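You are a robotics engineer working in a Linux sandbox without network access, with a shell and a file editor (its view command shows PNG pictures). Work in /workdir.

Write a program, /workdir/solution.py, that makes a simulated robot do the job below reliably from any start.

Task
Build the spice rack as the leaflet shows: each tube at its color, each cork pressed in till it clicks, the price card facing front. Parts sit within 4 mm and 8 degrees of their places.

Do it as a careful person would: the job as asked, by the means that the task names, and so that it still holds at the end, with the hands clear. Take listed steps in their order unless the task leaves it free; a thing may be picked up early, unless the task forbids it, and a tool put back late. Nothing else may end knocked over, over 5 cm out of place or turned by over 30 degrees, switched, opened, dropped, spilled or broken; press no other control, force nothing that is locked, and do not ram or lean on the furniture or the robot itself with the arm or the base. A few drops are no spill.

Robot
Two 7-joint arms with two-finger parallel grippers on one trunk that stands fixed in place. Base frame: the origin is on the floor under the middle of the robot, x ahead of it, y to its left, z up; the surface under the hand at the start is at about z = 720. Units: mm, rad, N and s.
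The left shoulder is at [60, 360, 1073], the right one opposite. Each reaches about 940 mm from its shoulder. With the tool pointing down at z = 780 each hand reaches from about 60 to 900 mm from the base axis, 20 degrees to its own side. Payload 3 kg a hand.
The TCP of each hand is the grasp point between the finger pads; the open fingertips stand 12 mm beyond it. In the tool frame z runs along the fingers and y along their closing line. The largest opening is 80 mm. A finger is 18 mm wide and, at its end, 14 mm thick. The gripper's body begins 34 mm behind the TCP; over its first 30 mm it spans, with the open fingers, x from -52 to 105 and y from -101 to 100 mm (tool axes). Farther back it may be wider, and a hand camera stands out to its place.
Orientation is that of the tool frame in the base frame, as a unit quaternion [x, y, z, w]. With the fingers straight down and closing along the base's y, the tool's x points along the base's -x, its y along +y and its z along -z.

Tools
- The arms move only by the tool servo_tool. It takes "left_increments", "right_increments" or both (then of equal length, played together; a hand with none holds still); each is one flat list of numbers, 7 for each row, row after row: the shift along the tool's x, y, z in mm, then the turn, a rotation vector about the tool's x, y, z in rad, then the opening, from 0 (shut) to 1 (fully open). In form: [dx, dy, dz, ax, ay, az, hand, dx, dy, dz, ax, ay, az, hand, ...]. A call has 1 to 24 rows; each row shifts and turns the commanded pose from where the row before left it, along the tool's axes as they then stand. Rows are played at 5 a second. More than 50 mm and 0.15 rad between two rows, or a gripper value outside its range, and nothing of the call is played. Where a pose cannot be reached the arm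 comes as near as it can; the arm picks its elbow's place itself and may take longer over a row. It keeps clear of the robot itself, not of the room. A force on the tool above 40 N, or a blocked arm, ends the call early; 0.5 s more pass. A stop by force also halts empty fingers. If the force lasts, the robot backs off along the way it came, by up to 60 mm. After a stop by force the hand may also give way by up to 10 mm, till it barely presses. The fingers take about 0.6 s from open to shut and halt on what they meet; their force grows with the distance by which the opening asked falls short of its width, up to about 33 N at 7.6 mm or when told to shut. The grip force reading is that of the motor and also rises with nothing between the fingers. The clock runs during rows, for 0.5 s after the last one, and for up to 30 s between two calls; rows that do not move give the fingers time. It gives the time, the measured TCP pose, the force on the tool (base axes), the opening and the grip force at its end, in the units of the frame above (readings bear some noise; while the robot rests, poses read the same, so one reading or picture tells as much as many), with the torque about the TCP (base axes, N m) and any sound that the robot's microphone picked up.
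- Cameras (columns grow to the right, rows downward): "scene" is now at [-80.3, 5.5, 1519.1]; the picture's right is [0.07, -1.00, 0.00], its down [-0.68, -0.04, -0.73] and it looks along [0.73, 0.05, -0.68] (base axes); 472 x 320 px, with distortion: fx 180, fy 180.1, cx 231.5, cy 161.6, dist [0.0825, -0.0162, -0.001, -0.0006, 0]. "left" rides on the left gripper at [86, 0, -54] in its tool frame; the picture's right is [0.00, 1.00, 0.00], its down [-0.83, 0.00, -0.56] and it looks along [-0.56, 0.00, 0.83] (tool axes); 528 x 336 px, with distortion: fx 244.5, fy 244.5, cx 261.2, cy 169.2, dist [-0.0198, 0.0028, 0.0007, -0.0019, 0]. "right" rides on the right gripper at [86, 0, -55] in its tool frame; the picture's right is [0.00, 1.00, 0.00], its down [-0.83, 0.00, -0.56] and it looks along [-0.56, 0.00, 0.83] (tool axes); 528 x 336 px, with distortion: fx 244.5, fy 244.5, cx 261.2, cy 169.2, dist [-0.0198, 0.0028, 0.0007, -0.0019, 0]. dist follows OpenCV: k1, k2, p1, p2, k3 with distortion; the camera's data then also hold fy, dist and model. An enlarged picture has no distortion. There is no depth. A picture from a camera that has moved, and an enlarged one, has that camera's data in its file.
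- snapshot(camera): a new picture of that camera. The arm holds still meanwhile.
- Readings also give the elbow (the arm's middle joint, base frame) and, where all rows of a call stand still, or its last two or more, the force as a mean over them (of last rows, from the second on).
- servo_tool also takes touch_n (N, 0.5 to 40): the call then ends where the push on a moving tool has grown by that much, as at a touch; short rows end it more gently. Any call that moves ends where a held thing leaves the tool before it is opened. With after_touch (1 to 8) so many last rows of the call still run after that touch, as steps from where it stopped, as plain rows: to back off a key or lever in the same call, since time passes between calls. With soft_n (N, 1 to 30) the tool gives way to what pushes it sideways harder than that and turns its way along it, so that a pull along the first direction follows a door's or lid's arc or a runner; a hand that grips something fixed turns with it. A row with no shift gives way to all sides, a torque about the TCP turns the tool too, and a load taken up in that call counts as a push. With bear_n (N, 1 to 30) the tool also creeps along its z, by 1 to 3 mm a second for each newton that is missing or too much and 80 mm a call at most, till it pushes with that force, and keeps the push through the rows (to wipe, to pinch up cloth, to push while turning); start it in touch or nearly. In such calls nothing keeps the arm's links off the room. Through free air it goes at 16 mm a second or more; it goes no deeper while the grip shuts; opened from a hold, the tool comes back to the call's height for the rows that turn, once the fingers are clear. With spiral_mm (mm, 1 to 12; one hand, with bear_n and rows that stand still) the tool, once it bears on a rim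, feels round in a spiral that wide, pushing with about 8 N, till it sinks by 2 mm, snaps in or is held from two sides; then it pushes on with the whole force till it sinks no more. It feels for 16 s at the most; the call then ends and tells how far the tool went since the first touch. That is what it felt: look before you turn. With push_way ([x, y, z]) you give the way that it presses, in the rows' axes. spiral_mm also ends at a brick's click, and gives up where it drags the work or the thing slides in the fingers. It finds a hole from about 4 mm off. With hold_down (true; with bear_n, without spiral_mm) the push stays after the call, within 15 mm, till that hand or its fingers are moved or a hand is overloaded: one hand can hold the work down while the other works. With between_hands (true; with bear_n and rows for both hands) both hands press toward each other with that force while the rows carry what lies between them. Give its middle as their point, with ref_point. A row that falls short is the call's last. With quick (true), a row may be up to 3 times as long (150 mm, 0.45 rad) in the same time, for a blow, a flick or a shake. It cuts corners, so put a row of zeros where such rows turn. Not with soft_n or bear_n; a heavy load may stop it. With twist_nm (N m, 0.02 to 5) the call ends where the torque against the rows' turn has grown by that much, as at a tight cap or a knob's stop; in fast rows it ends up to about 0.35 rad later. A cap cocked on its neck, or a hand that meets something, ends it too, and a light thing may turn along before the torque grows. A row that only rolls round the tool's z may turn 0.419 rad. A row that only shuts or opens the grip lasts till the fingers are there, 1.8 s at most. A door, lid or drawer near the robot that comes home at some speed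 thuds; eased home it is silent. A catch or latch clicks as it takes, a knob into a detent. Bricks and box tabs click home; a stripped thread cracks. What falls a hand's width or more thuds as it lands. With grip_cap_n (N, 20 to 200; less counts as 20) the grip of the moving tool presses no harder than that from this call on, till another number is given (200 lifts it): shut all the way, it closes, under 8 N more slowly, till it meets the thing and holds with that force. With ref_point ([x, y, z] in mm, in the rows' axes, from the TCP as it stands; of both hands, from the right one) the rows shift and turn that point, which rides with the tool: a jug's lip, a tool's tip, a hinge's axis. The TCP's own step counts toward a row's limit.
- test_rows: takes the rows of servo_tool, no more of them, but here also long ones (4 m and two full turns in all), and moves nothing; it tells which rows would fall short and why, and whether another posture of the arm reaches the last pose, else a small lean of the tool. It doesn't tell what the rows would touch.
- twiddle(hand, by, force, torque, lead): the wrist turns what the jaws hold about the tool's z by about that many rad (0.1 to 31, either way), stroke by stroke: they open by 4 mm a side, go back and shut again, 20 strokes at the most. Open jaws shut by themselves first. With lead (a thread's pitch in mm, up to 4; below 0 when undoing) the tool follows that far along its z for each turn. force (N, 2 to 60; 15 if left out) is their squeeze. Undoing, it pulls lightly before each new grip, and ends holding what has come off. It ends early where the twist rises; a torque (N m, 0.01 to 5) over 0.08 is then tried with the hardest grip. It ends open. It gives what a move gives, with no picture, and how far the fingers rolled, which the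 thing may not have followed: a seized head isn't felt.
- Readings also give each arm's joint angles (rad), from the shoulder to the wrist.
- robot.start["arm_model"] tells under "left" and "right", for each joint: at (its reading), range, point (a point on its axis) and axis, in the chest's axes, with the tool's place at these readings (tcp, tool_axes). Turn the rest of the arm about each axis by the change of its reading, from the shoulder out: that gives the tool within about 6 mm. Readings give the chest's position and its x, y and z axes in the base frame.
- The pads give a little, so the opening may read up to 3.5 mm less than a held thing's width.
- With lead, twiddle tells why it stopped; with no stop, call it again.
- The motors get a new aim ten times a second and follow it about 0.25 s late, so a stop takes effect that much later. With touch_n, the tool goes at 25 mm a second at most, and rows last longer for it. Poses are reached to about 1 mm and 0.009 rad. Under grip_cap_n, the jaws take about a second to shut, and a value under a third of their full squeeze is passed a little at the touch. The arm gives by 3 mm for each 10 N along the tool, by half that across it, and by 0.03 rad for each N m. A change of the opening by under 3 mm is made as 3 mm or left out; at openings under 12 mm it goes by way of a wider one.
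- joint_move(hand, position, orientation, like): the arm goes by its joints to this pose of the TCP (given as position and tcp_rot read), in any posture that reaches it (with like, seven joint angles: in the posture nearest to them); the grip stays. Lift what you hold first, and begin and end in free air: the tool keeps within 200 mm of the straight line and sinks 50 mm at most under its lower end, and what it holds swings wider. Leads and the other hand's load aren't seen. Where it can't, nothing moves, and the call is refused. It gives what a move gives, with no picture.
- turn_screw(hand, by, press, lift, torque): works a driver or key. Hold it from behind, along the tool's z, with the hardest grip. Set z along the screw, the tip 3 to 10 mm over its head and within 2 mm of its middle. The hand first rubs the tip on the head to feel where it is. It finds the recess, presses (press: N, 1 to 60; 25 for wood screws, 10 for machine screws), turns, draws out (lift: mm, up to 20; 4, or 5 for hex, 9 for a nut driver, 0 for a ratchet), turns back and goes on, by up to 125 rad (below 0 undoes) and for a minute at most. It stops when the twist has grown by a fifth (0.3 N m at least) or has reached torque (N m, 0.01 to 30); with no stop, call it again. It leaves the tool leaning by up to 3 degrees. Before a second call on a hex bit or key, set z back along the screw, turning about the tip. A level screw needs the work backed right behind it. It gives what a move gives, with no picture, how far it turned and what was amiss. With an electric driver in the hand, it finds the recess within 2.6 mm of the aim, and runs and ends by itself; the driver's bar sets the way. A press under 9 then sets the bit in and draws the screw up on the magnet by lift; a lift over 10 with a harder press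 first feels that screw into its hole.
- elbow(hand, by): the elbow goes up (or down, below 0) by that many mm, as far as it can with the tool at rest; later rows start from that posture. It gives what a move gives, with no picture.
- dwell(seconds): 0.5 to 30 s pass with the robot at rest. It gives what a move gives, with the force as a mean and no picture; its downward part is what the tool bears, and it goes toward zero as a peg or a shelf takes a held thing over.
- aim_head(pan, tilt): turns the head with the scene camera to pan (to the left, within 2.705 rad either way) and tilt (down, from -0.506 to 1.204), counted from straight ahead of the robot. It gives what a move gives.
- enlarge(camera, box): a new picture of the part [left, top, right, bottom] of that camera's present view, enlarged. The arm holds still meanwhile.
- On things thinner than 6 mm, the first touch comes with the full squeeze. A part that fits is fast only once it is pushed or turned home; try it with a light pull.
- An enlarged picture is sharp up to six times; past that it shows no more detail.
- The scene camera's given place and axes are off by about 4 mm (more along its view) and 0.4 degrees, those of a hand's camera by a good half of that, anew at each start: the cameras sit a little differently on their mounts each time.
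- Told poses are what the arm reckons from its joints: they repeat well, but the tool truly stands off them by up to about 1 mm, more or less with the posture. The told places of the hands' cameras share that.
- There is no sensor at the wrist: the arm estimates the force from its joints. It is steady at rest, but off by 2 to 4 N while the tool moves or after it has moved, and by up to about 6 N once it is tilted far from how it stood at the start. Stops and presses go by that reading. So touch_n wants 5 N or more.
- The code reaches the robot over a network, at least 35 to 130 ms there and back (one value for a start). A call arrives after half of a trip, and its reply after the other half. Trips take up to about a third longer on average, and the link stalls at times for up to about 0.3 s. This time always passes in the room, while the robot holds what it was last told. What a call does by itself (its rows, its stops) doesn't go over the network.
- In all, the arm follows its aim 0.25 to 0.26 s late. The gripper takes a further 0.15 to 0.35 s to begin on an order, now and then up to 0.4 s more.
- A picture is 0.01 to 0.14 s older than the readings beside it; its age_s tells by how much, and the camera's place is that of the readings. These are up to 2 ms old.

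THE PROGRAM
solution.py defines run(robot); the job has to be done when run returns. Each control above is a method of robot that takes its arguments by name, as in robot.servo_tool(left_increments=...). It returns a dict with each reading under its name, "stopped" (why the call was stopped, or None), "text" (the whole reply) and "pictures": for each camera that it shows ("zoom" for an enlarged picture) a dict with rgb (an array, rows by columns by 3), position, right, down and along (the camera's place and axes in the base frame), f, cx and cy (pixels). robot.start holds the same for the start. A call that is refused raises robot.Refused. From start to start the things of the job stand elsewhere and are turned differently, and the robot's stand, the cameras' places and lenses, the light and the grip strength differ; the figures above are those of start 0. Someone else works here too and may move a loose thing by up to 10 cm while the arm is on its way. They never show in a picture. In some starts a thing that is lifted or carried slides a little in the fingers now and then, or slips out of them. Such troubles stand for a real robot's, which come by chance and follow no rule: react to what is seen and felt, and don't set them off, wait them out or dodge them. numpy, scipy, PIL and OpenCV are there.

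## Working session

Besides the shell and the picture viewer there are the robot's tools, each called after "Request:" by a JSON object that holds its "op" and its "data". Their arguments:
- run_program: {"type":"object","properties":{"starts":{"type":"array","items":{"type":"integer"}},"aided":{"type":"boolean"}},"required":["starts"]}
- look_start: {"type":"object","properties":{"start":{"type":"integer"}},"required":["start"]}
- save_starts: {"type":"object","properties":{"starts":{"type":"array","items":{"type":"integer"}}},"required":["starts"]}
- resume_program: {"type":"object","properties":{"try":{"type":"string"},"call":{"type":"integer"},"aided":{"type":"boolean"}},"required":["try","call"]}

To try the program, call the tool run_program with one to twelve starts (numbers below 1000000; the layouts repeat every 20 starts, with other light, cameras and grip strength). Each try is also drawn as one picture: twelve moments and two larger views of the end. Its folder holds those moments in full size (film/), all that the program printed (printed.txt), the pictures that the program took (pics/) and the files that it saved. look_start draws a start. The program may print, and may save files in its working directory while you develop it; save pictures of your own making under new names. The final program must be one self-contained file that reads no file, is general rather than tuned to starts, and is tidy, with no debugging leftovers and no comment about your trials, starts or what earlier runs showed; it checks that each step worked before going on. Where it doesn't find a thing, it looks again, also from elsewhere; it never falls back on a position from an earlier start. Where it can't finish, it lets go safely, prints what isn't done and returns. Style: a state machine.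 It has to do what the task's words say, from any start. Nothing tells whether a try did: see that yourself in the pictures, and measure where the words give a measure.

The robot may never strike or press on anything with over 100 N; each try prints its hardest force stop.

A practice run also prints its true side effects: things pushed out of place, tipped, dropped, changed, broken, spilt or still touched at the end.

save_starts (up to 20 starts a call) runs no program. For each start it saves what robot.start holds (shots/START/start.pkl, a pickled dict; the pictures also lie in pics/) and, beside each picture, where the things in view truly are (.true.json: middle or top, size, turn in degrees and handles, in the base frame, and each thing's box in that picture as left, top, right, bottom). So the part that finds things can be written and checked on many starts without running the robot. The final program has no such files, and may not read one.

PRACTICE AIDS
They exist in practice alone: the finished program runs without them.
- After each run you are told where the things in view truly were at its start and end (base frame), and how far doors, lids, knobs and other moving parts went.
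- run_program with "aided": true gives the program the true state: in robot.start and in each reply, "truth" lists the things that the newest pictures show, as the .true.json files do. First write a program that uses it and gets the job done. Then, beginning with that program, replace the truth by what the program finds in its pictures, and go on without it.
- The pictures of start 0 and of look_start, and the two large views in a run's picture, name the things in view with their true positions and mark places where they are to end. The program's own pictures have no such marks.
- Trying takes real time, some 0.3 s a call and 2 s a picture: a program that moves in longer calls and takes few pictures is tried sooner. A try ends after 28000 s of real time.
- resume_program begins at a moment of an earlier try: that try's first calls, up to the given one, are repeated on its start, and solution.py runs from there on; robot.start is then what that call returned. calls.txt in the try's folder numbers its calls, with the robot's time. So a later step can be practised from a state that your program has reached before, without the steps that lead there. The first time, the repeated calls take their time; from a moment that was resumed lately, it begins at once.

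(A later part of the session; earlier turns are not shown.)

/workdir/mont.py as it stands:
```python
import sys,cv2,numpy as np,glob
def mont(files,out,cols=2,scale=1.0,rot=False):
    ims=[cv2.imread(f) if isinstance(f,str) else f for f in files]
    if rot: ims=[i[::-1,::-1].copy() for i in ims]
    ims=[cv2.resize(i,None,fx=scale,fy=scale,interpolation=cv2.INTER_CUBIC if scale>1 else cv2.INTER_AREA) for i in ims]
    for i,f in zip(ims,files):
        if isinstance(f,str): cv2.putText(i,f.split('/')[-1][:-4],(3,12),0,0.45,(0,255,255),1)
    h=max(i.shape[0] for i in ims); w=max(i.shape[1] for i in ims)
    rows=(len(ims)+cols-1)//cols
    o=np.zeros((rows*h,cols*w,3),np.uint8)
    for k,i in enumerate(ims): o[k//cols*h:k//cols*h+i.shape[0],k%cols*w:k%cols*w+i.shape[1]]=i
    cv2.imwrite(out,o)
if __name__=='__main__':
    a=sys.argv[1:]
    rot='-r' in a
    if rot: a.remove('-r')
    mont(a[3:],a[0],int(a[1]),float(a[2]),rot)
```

View /tmp/a.png

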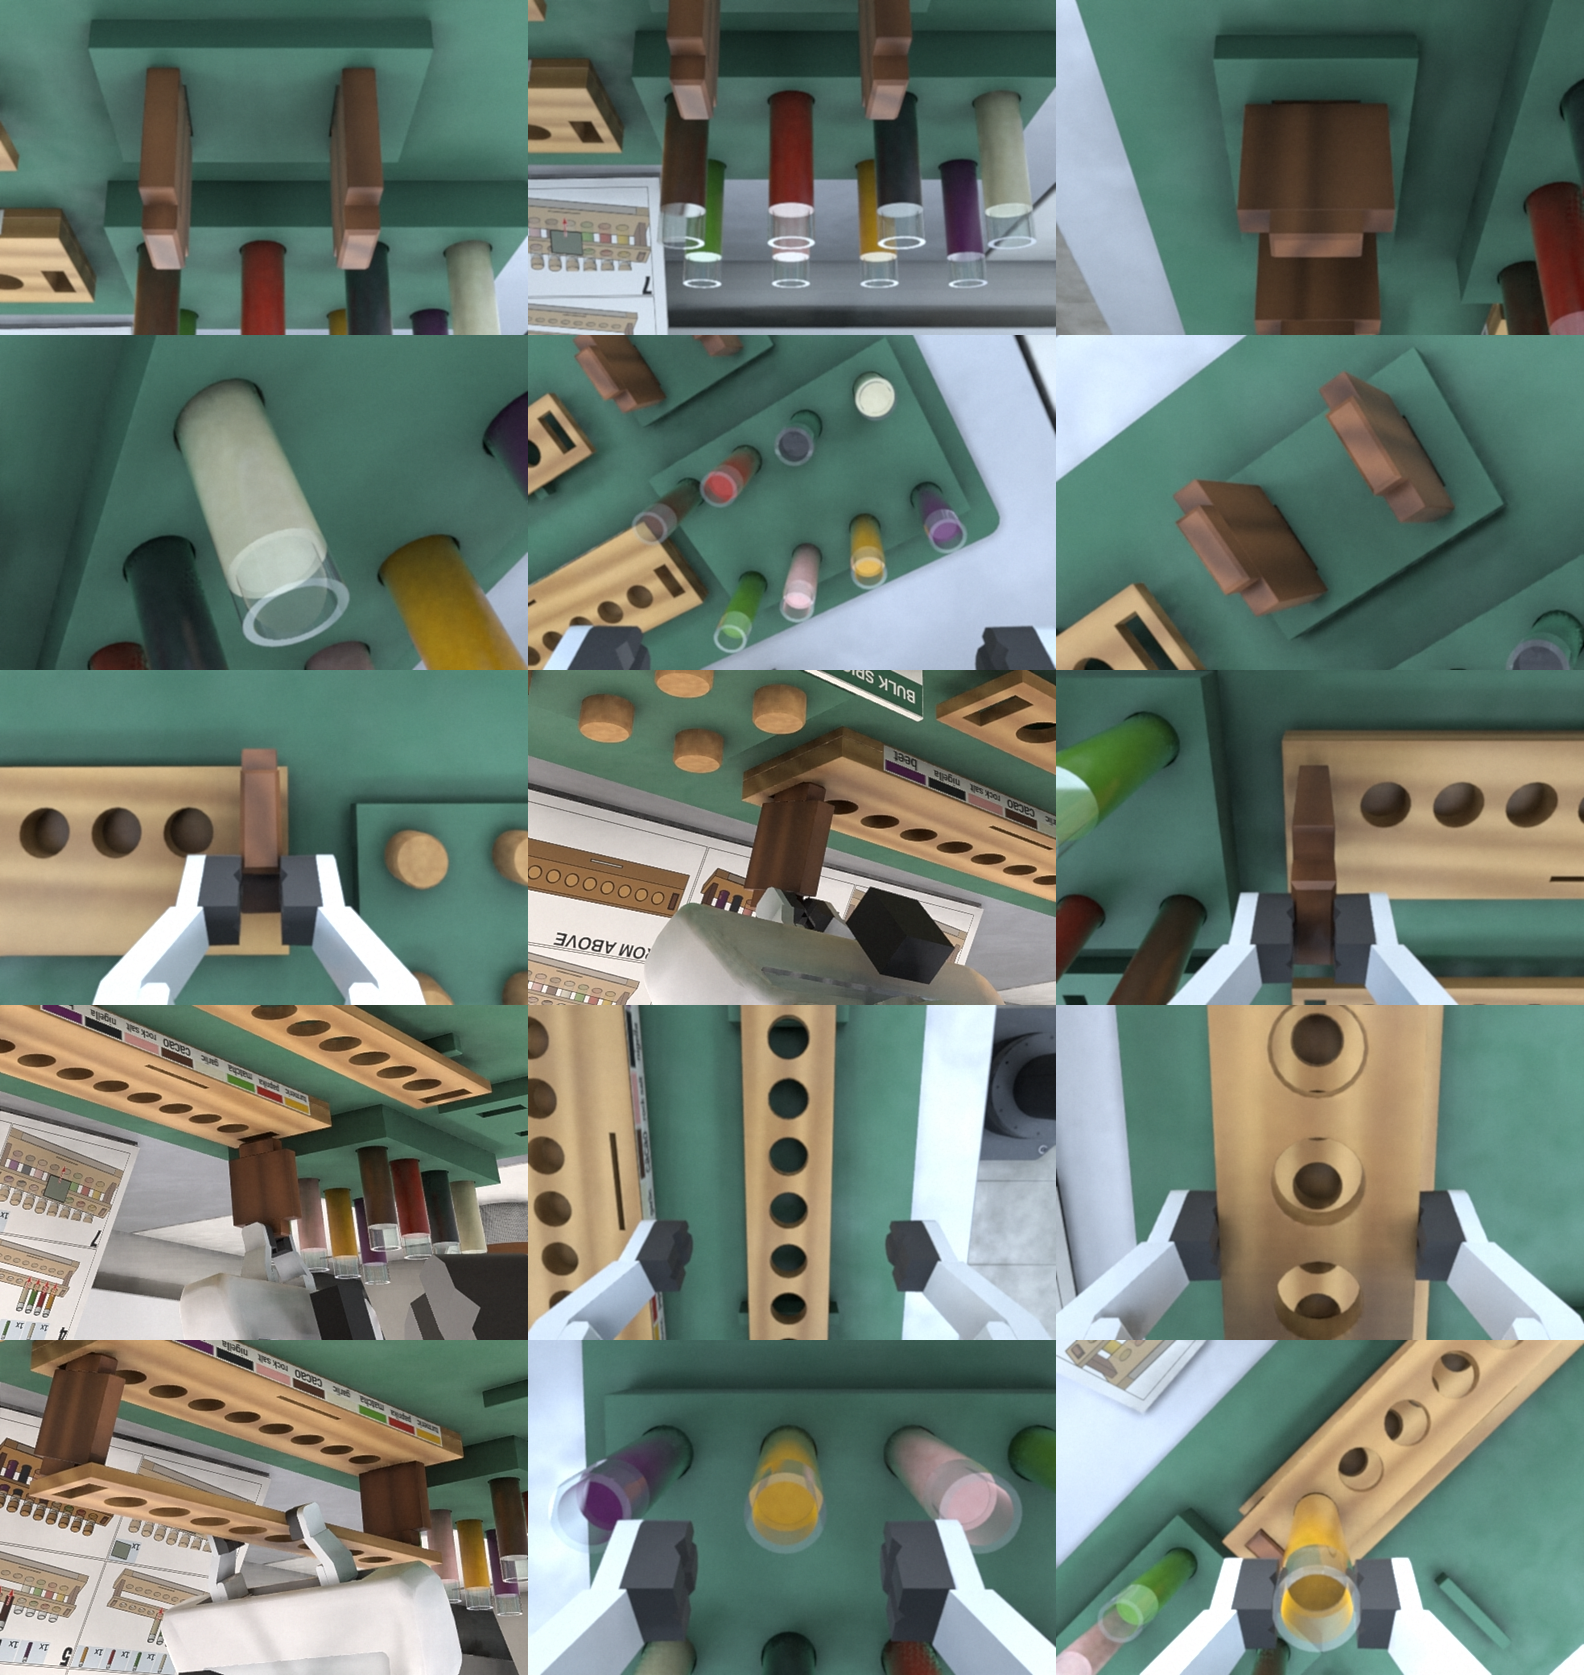

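View /tmp/b.png

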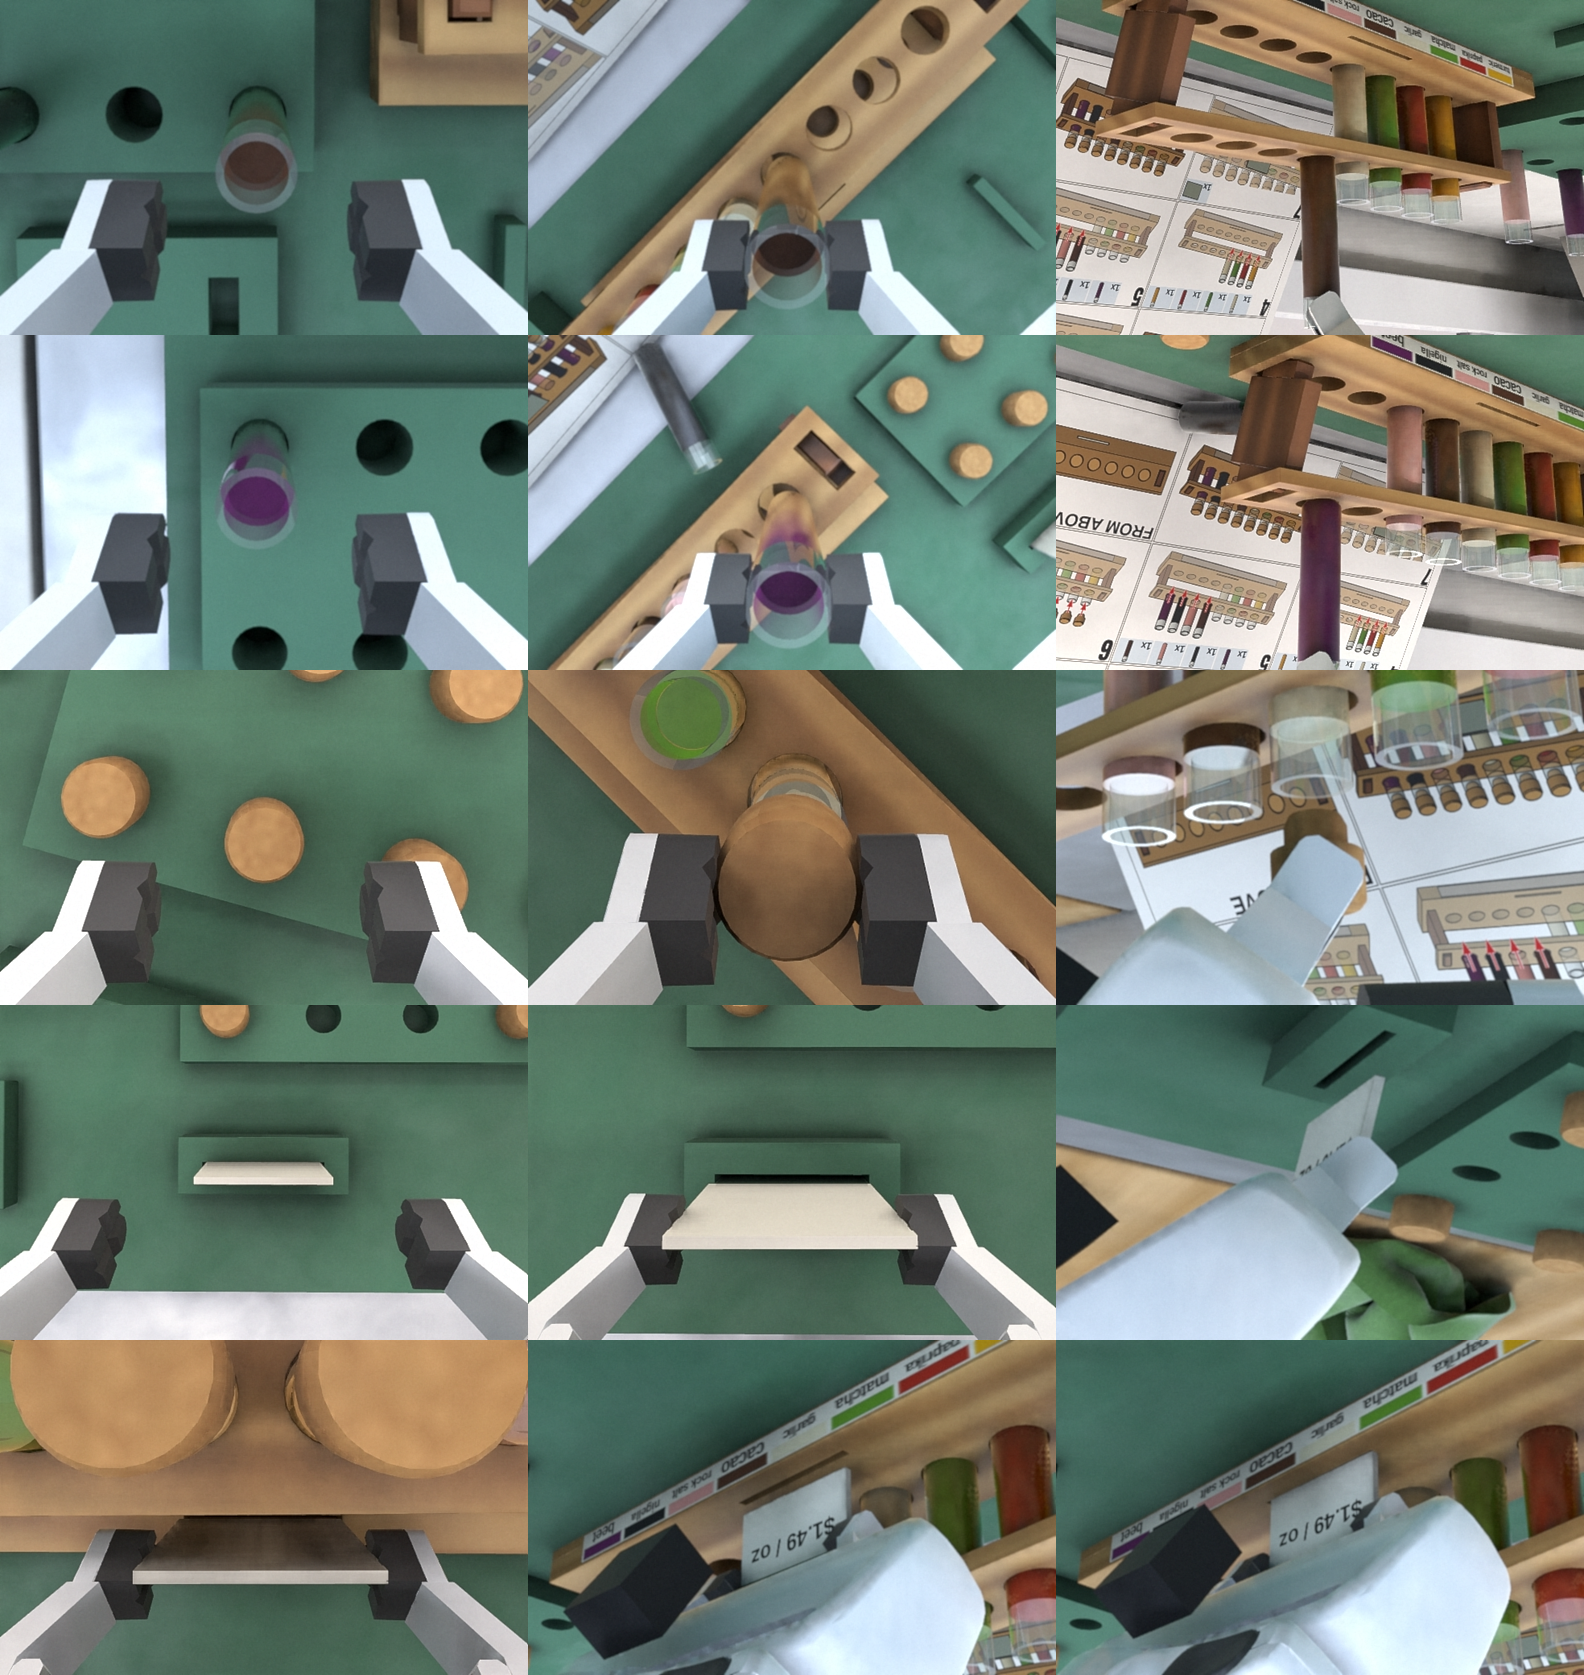

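```bash
cd /workdir/dev; python3 reach.py; cd ..; python3 - <<'E'
import pickle,numpy as np
from scipy.spatial.transform import Rotation as Rot
s=pickle.load(open('shots/0/start.pkl','rb'))
print(s.keys())
import pprint; pprint.pprint(s['arm_model']['left'],width=200)
for i in range(0,20):
    s=pickle.load(open(f'shots/{i}/start.pkl','rb'))
    print(i,s['left_position'],s['left_tcp_rot'],s['right_position'],s['right_tcp_rot'],s['head pan, tilt'])
E
grep -h '^\[' runs/007_start0/printed.txt | head -12
```

```text
                                             (0, 10, 20, 25, 30, 35, 40, 45, 50, 60)
end R         L (824, -82, 790)    yaw     0   -79   -51   -27   -17    -9    -1     4     9    12    15
end R hi      L (824, -82, 820)    yaw     0   -77   -48   -23   -13    -4     4    11    16    19    23
end L         L (824, 222, 790)    yaw     0    27    58    84    95   104   110   115   117   118   114
rail          L (824, 70, 805)     yaw   -90   -12    -1     8    11    14    16    17    18    18    16
rail          L (824, 90, 805)     yaw   -90    -5     5    13    16    18    20    21    22    21    19
rail          L (824, 104, 805)    yaw   -90    -1     9    16    19    21    23    24    24    23    20
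tube pick     L (857, 445, 820)    yaw     6     4    37    65    77    87    94   100   103   104    99
tube pick hi  L (857, 445, 930)    yaw     6     3    39    71    85    98   108   117   124   128   130
tube          L (824, 189, 828)    yaw   -45    23    52    75    86    94   102   108   113   116   120
tube          L (824, 189, 828)    yaw   -60    23    46    65    73    80    86    91    96    99   102
tube          L (824, 189, 828)    yaw   -90    23    30    35    36    37    37    37    36    35    30
tube          L (824, 87, 828)     yaw   -45    -5    25    51    62    71    79    85    90    93    96
tube          L (824, 87, 828)     yaw   -60    -5    20    42    51    60    67    72    77    81    85
tube          L (824, 87, 828)     yaw   -90    -5     6    14    18    20    22    24    25    25    23
tube          L (824, -49, 828)    yaw   -45   -60   -28    -1    11    21    29    35    40    43    44
tube          L (824, -49, 828)    yaw   -60   -60   -32    -7     3    12    20    26    31    35    40
tube          L (824, -49, 828)    yaw   -90   -60   -45   -32   -26   -21   -17   -14   -11   -10    -8
tube hi       L (824, -49, 930)    yaw   -45   -62   -28     3    17    29    39    48    55    60    66
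cork          R (824, -49, 848)    yaw    45   -18    14    40    52    62    70    77    82    86    89
cork          R (824, 19, 848)     yaw    45   -46   -14    14    26    36    45    52    57    60    62
cork          R (824, 53, 848)     yaw    45   -61   -29    -1    11    22    30    37    42    45    47
cork          R (824, 87, 848)     yaw    45   -78   -45   -17    -5     6    14    21    26    30    31
cork          R (824, 121, 848)    yaw    45   -96   -62   -34   -22   -11    -2     5    10    13    13
cork          R (824, 155, 848)    yaw    45  -114   -81   -52   -40   -29   -20   -13    -8    -5    -5
cork pick     L (747, -155, 757)   yaw   -37   -59   -28    -2     8    17    23    27    29    29    22
cork pick     L (747, -207, 757)   yaw   -40   -91   -59   -33   -23   -14    -8    -3    -1    -1    -8
cork pick     R (812, -155, 757)   yaw    15    19    50    75    85    93    99   102   103   102    93
card          R (782, 70, 775)     yaw     0   -38   -11    12    21    29    36    41    45    48    51
card          L (782, 70, 775)     yaw     0    23    53    77    87    95   101   106   109   111   111
card pick     L (667, -175, 770)   yaw     0    -8    16    35    43    50    56    61    64    67    70
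dict_keys(['stopped', 'text', 'clock', 'left_position', 'left_tcp_rot', 'left_ft_force', 'left_ft_torque', 'left_finger_gap', 'left_grasp_force', 'left_joint angles', 'left_elbow', 'right_position', 'right_tcp_rot', 'right_ft_force', 'right_ft_torque', 'right_finger_gap', 'right_grasp_force', 'right_joint angles', 'right_elbow', 'chest position', 'chest axes', 'head pan, tilt', 'pictures', 'arm_model'])
{'at': [-0.02583, 0.06632, -0.0075, 2.26875, 0.00035, 0.80652, -0.03299],
 'axis': [[0.0, 0.0, -1.0], [-0.0258, 0.9997, 0.0], [-0.0663, -0.0017, -0.9978], [-0.0333, 0.9994, 0.0005], [-0.7215, -0.0244, 0.692], [-0.0335, 0.9994, 0.0003], [0.0, -0.0003, 1.0]],
 'point': [[60.0, 360.0, 0.0], [60.0, 360.0, 0.0], [80.9, 360.5, 315.3], [163.2, 363.3, 309.8], [497.3, 374.5, 103.7], [497.3, 374.5, 103.7], [585.3, 377.5, -3.3]],
 'range': [[-2.86234, 2.86234], [-1.72788, 1.72788], [-2.86234, 2.86234], [0.10472, 3.03687], [-2.86234, 2.86234], [-0.57596, 3.12414], [-3.64774, 2.07694]],
 'slides': [False, False, False, False, False, False, False],
 'tcp': [585.3, 377.5, -103.3],
 'tool_axes': [[-1.0, -0.0005, 0.0], [-0.0005, 1.0, 0.0003], [0.0, 0.0003, -1.0]]}
0 [585.3, 377.5, 969.6] [0.0, 1.0, 0.0, 0.0] [686.5, -117.6, 1045.7] [0.001, 1.0, 0.0, 0.0] [0.066, 0.749]
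1 [448.0, 342.6, 1013.0] [0.002, 1.0, -0.001, 0.0] [408.7, -594.0, 1058.1] [0.0, 1.0, 0.0, 0.0] [0.115, 0.731]
2 [501.4, 346.3, 1024.2] [0.0, 1.0, 0.0, 0.0] [573.5, -181.1, 1017.6] [0.0, 1.0, 0.0, 0.0] [-0.026, 0.785]
3 [318.1, 691.1, 974.6] [0.0, 1.0, 0.0, 0.0] [583.6, -172.8, 969.8] [0.0, 1.0, 0.0, 0.0] [0.061, 0.744]
4 [576.9, 288.1, 986.9] [-0.001, 1.0, 0.0, 0.0] [409.1, -593.7, 990.2] [0.0, 1.0, 0.0, 0.0] [0.077, 0.728]
5 [554.6, 388.3, 1035.9] [-0.001, 1.0, 0.0, -0.001] [526.4, -112.1, 1041.1] [0.0, 1.0, 0.0, 0.001] [0.096, 0.75]
6 [609.5, 341.7, 1031.9] [-0.001, 1.0, 0.0, 0.0] [639.9, -114.8, 1069.6] [0.0, 1.0, 0.0, 0.0] [0.094, 0.731]
7 [452.1, 334.1, 1041.3] [0.0, 1.0, 0.0, 0.0] [561.6, -126.7, 1053.7] [0.0, 1.0, 0.0, -0.001] [-0.005, 0.757]
8 [533.3, 324.5, 1027.0] [0.001, 1.0, -0.001, 0.001] [617.5, -116.6, 970.1] [0.0, 1.0, 0.0, 0.0] [0.056, 0.726]
9 [541.9, 379.9, 969.4] [0.0, 1.0, 0.0, 0.0] [570.1, -156.8, 1035.5] [0.0, 1.0, 0.0, 0.0] [0.059, 0.719]
10 [500.4, 354.1, 1043.0] [-0.002, 1.0, 0.0, 0.001] [478.7, -79.0, 1025.1] [0.0, 1.0, 0.0, 0.0] [-0.003, 0.763]
11 [547.3, 391.1, 1040.1] [-0.002, 1.0, -0.001, 0.0] [479.6, -72.2, 1004.9] [-0.002, 1.0, -0.001, 0.0] [0.063, 0.721]
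12 [492.2, 325.8, 1070.7] [-0.001, 1.0, 0.0, 0.0] [587.9, -196.0, 1051.5] [-0.001, 1.0, 0.0, 0.0] [0.086, 0.731]
13 [542.5, 412.2, 1012.5] [-0.002, 1.0, -0.001, 0.001] [642.3, -159.2, 999.1] [0.0, 1.0, 0.0, 0.0] [0.04, 0.749]
14 [317.8, 691.2, 995.4] [0.0, 1.0, -0.001, 0.0] [532.4, -147.9, 1032.1] [-0.001, 1.0, 0.0, 0.0] [-0.005, 0.642]
15 [317.7, 691.2, 981.1] [0.0, 1.0, 0.0, 0.0] [569.6, -193.4, 976.7] [0.001, 1.0, 0.0, 0.0] [0.117, 0.764]
16 [317.3, 691.5, 1046.1] [0.0, 1.0, -0.001, -0.001] [623.1, -175.2, 1024.4] [0.0, 1.0, -0.001, -0.002] [0.11, 0.761]
17 [549.5, 300.9, 1071.6] [-0.001, 1.0, -0.001, 0.001] [408.4, -594.1, 1051.0] [-0.001, 1.0, -0.001, 0.0] [0.04, 0.738]
18 [570.6, 345.6, 1041.4] [0.0, 1.0, 0.0, 0.0] [650.3, -168.2, 1062.3] [0.001, 1.0, 0.0, -0.001] [0.028, 0.731]
19 [544.1, 279.5, 1032.2] [0.001, 1.0, 0.001, 0.001] [677.6, -150.2, 1071.9] [0.0, 1.0, 0.0, 0.0] [-0.005, 0.759]
[0.829, 0.77, -0.525, 1.726, 1.101, 0.852, 1.22]
[0.503, 1.178, -0.471, 0.852, 0.934, 1.178, 1.522]
[-0.464, 0.902, 0.817, 1.545, -0.504, 0.522, -3.536]
[-0.463, 0.976, 0.899, 1.497, -0.674, 0.569, -3.405]
[-0.384, 0.988, 0.874, 1.452, -0.684, 0.569, -3.362]
[-0.305, 1.007, 0.855, 1.395, -0.7, 0.586, -3.314]
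[-0.234, 1.028, 0.841, 1.335, -0.712, 0.599, -3.279]
[-0.143, 1.056, 0.812, 1.251, -0.709, 0.625, -3.245]
[-0.065, 1.096, 0.806, 1.162, -0.731, 0.654, -3.213]
[0.035, 1.15, 0.785, 1.031, -0.716, 0.695, -3.215]
```

```bash
cd /workdir; python3 mont.py /tmp/a.png 4 0.75 $(for i in 1 2 3 4 5 6 7 8; do echo shots/$i/pics/000_left.png shots/$i/pics/000_right.png; done)
```

```text
(no output)
```

View /tmp/a.png

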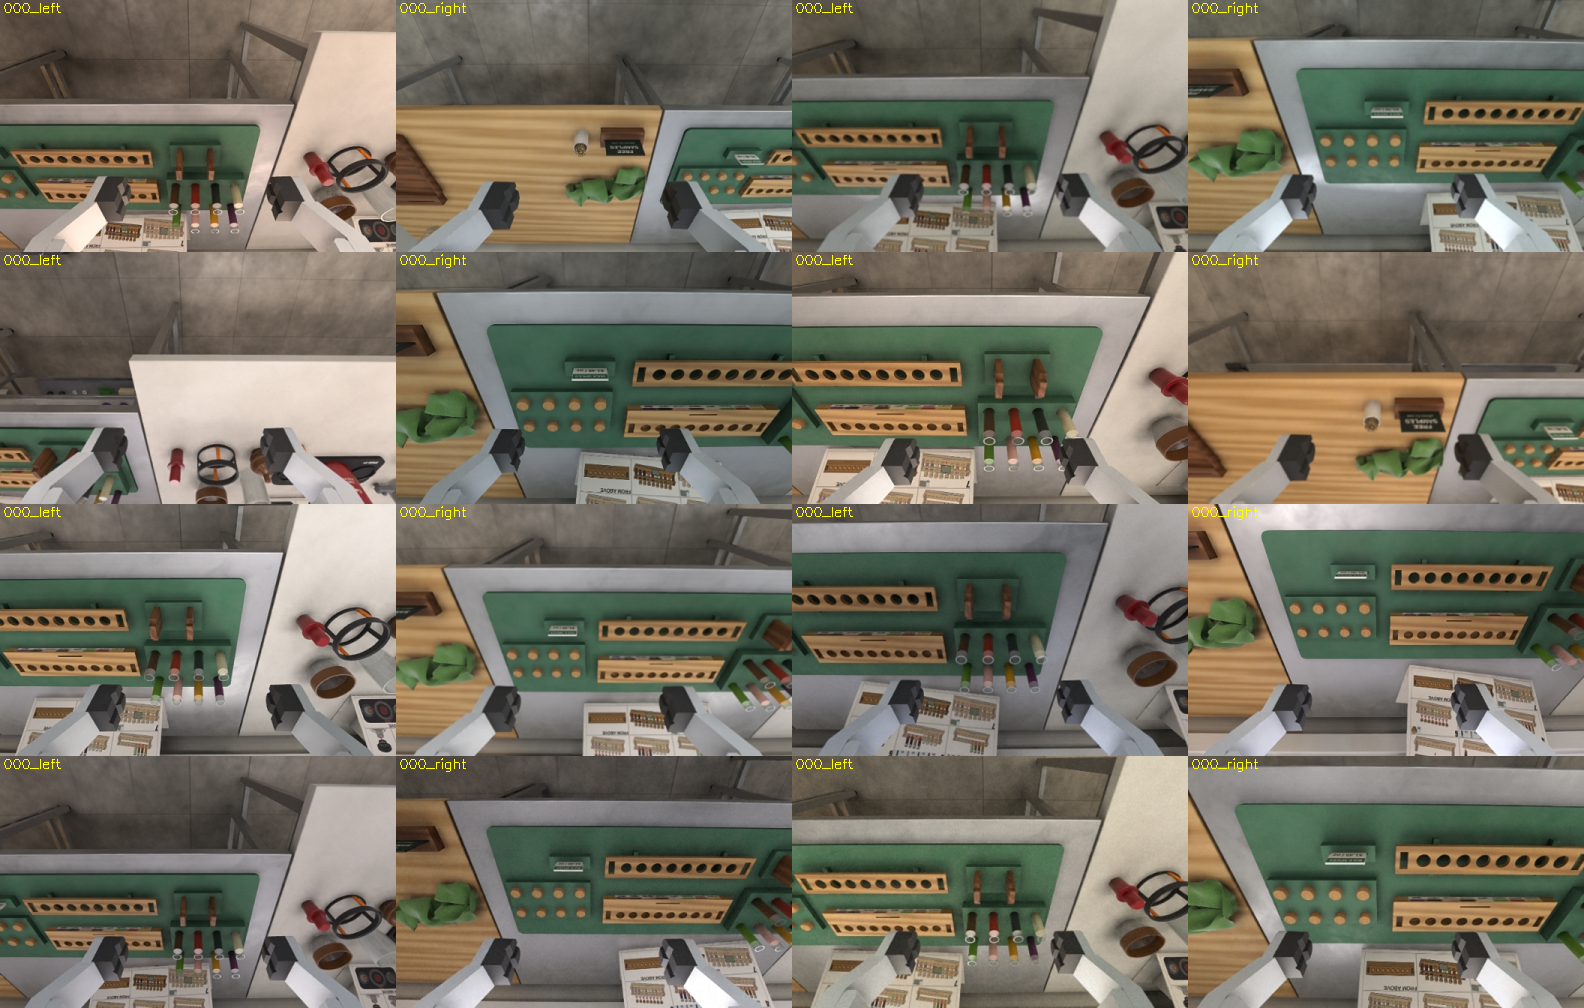

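```bash
cd /workdir; python3 - <<'E'
import pickle,numpy as np,cv2
from mont import mont
S=pickle.load(open('runs/004_start0/shots.pkl','rb'))
mont([p['rgb'][::-1,::-1,::-1].copy() for p in [S[1],S[4],S[8],S[9]]],'/tmp/a.png',2,1.4)
E
tail -12 runs/009_start0/printed.txt | cut -c1-220
```

```text
   tr cork stopper [825.0, 53.0, 838.0] yaw 121.0 tilt 0 tcp [600.8, 249.1, 948.9] [2.0, -0.2, -1.5] 30.4
   tr cork stopper [828.0, 17.0, 842.0] yaw 121.0 tilt 31 tcp [600.8, 249.1, 948.9] [2.0, -0.2, -1.5] 30.4
[0.796, 0.62, -0.506, 2.236, -0.157, -0.218, -2.524]
grip right 0 59.5 20.1 F [-0.4, -2.1, -0.5] [662.5, -175.1, 770.0]
   tr spice price card [667.0, -174.0, 784.0] yaw -90.0 tilt 1 tcp [600.7, 249.2, 948.9] [1.2, -0.4, -1.5] 30.4
   tr spice price card [783.0, 71.0, 778.0] yaw -90.0 tilt 1 tcp [600.7, 249.2, 948.9] [1.8, 0.1, -2.2] 30.4
STOP stopped in row 7 (right hand): the force on the tool changed by as muc
go r [779.  70. 768.] err [-1.1  0.1 18.2] rot [2. 2. 1.] F [-1.4, -0.7, -2.2] gap 59.5 
go r [779.  70. 776.] err [-1.1  0.1 10.2] rot [2. 2. 1.] F [-1.4, -0.7, -2.2] gap 59.5 
   tr spice price card [782.0, 71.0, 771.0] yaw -90.0 tilt 1 tcp [600.6, 249.2, 949.0] [2.3, 0.3, -1.5] 30.4
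grip right 1 79.4 0.1 F [-1.3, -0.4, -2.2] [777.9, 70.1, 786.1]
   tr spice price card [782.0, 71.0, 760.0] yaw -90.0 tilt 0 tcp [600.5, 249.2, 949.0] [2.3, -0.5, -1.1] 30.4
```

View /tmp/a.png

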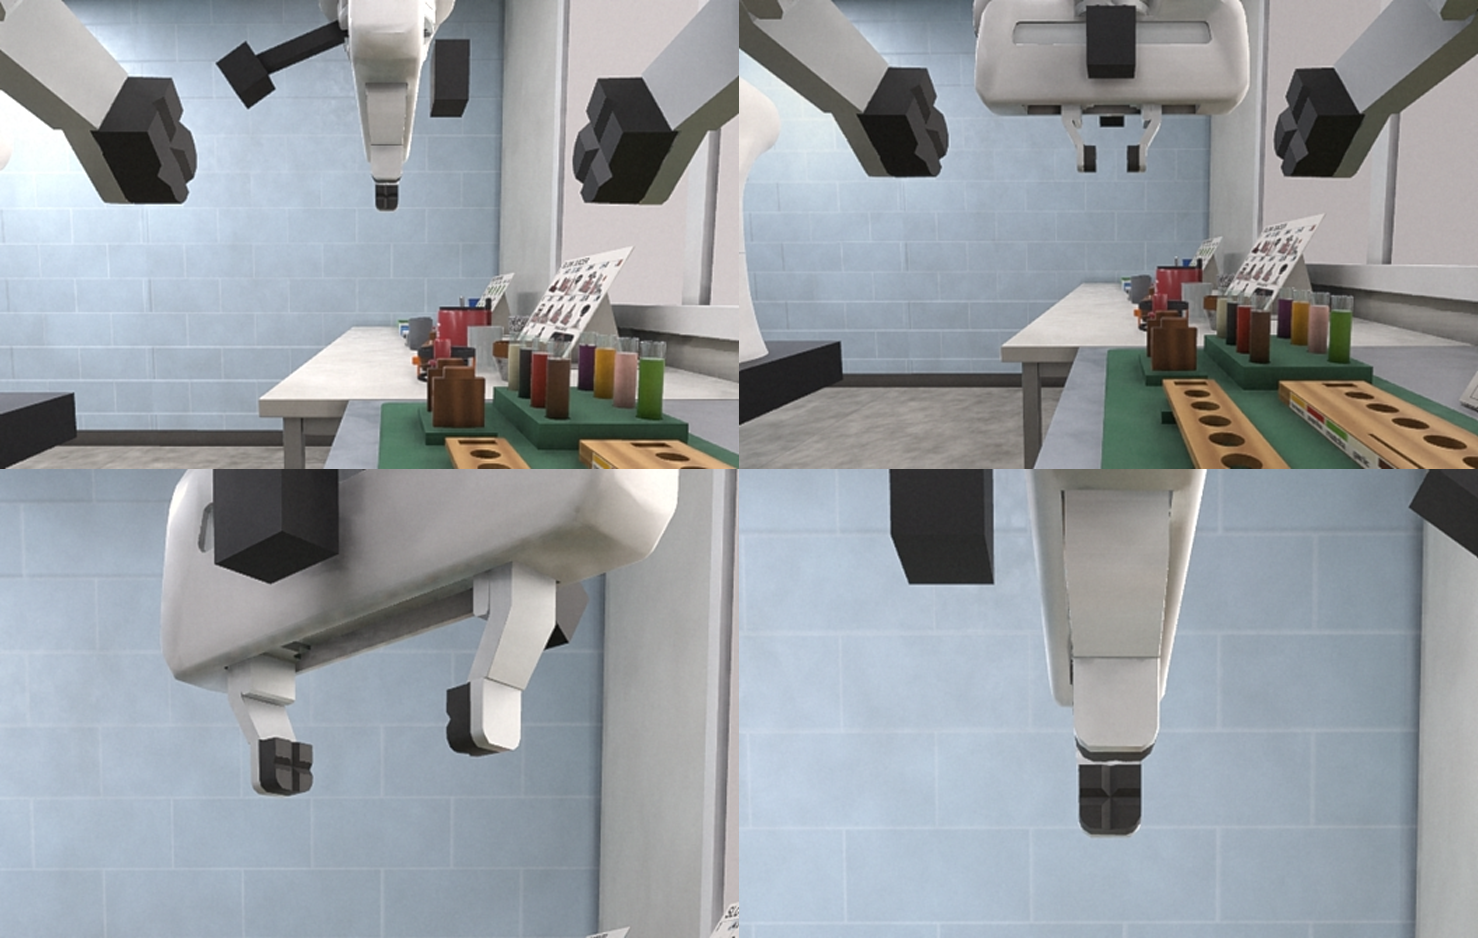

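```bash
cd /workdir; cat > dev/col.py <<'E'
import pickle,numpy as np,cv2,collections
def proj(p,X):
    C=np.array([p['right'],p['down'],p['along']]).T; q=(np.array(X,float)-p['position'])@C
    return np.array([p['cx']+p['f']*q[0]/q[2],p['cy']+p['f']*q[1]/q[2]])
pts={'board':(640,230,729),'board2':(630,-150,729),'base':(797,150,747),'base2':(797,-20,747),'rail':(657,150,749),'cork':(747,-207,756),'end':(672,305,790),'end2':(672,375,790),'card':(667,-175,750),'table':(585,100,721),
 'brown':(767,289,800),'red':(767,341,785),'black':(767,393,795),'cream':(767,445,785),'green':(857,289,790),'pink':(857,341,800),'yellow':(857,393,795),'purple':(857,445,795)}
out=collections.defaultdict(list); B=[]
for i in range(20):
    s=pickle.load(open(f'shots/{i}/start.pkl','rb'))
    for h in ('left','right'):
        p=s['pictures'][h]; im=cv2.blur(p['rgb'].astype(np.float32),(3,3)); L=np.log(im+6)
        a=L[...,0]-L[...,1]; b=L[...,2]-L[...,1]
        g=(a<-.22)&(b<0.05)&(b>-.4)&(im[...,1]>40)
        if g.mean()<.08: continue
        ref=np.median(L[g],0); B.append([ref[0]-ref[1],ref[2]-ref[1],np.exp(ref[1])])
        for k,X in pts.items():
            u,v=np.round(proj(p,X)).astype(int)
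            if 3<u<524 and 3<v<332 and (v<232 or 185<u<340):
                d=L[v,u]-ref; out[k].append([d[0]-d[1],d[2]-d[1],d.mean()])
print('board',np.round(np.percentile(B,[0,10,50,90,100],axis=0).T,2).tolist())
for k,v in out.items(): print(f'{k:8s}',len(v),np.round(np.percentile(v,[10,50,90],axis=0).T,2).tolist())
E
python3 dev/col.py
```

```text
board [[-0.4, -0.39, -0.33, -0.28, -0.27], [-0.28, -0.26, -0.21, -0.17, -0.11], [77.78, 86.68, 99.5, 112.23, 118.89]]
board    24 [[-0.03, -0.01, 0.02], [-0.02, -0.01, 0.0], [-0.16, -0.1, 0.01]]
base     27 [[0.56, 0.57, 0.61], [-0.18, -0.16, -0.14], [0.38, 0.49, 0.58]]
base2    29 [[0.56, 0.58, 0.61], [-0.18, -0.16, -0.13], [0.39, 0.46, 0.55]]
rail     32 [[0.56, 0.58, 0.6], [-0.21, -0.18, -0.16], [0.36, 0.43, 0.53]]
end      17 [[0.62, 0.66, 0.7], [-0.08, -0.04, 0.0], [-0.07, 0.1, 0.24]]
end2     15 [[0.64, 0.67, 0.71], [-0.07, -0.04, -0.02], [-0.01, 0.21, 0.27]]
table    30 [[0.32, 0.34, 0.35], [0.2, 0.21, 0.23], [0.35, 0.5, 0.67]]
brown    18 [[0.43, 0.59, 0.65], [-0.13, -0.03, 0.11], [-0.67, -0.52, -0.01]]
red      16 [[1.28, 1.34, 1.39], [-0.17, -0.14, -0.1], [-0.63, -0.53, -0.46]]
black    15 [[0.2, 0.22, 0.26], [0.1, 0.13, 0.16], [-0.78, -0.69, -0.66]]
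cream    15 [[0.36, 0.38, 0.39], [-0.04, -0.02, 0.01], [0.41, 0.52, 0.57]]
green    20 [[-0.07, -0.02, -0.01], [-0.95, -0.88, -0.81], [-0.44, -0.33, -0.27]]
pink     16 [[0.55, 0.58, 0.6], [0.11, 0.13, 0.15], [0.39, 0.51, 0.61]]
yellow   15 [[0.65, 0.66, 0.67], [-1.4, -1.25, -1.04], [-0.22, -0.14, -0.05]]
purple   13 [[0.81, 0.87, 0.89], [0.57, 0.61, 0.66], [-0.42, -0.35, -0.31]]
board2   18 [[-0.02, -0.0, 0.01], [-0.01, -0.01, 0.01], [-0.09, -0.02, 0.03]]
cork     17 [[0.58, 0.59, 0.6], [-0.19, -0.18, -0.16], [0.44, 0.47, 0.52]]
card     17 [[0.27, 0.32, 0.36], [0.1, 0.12, 0.13], [0.14, 0.29, 0.45]]
```

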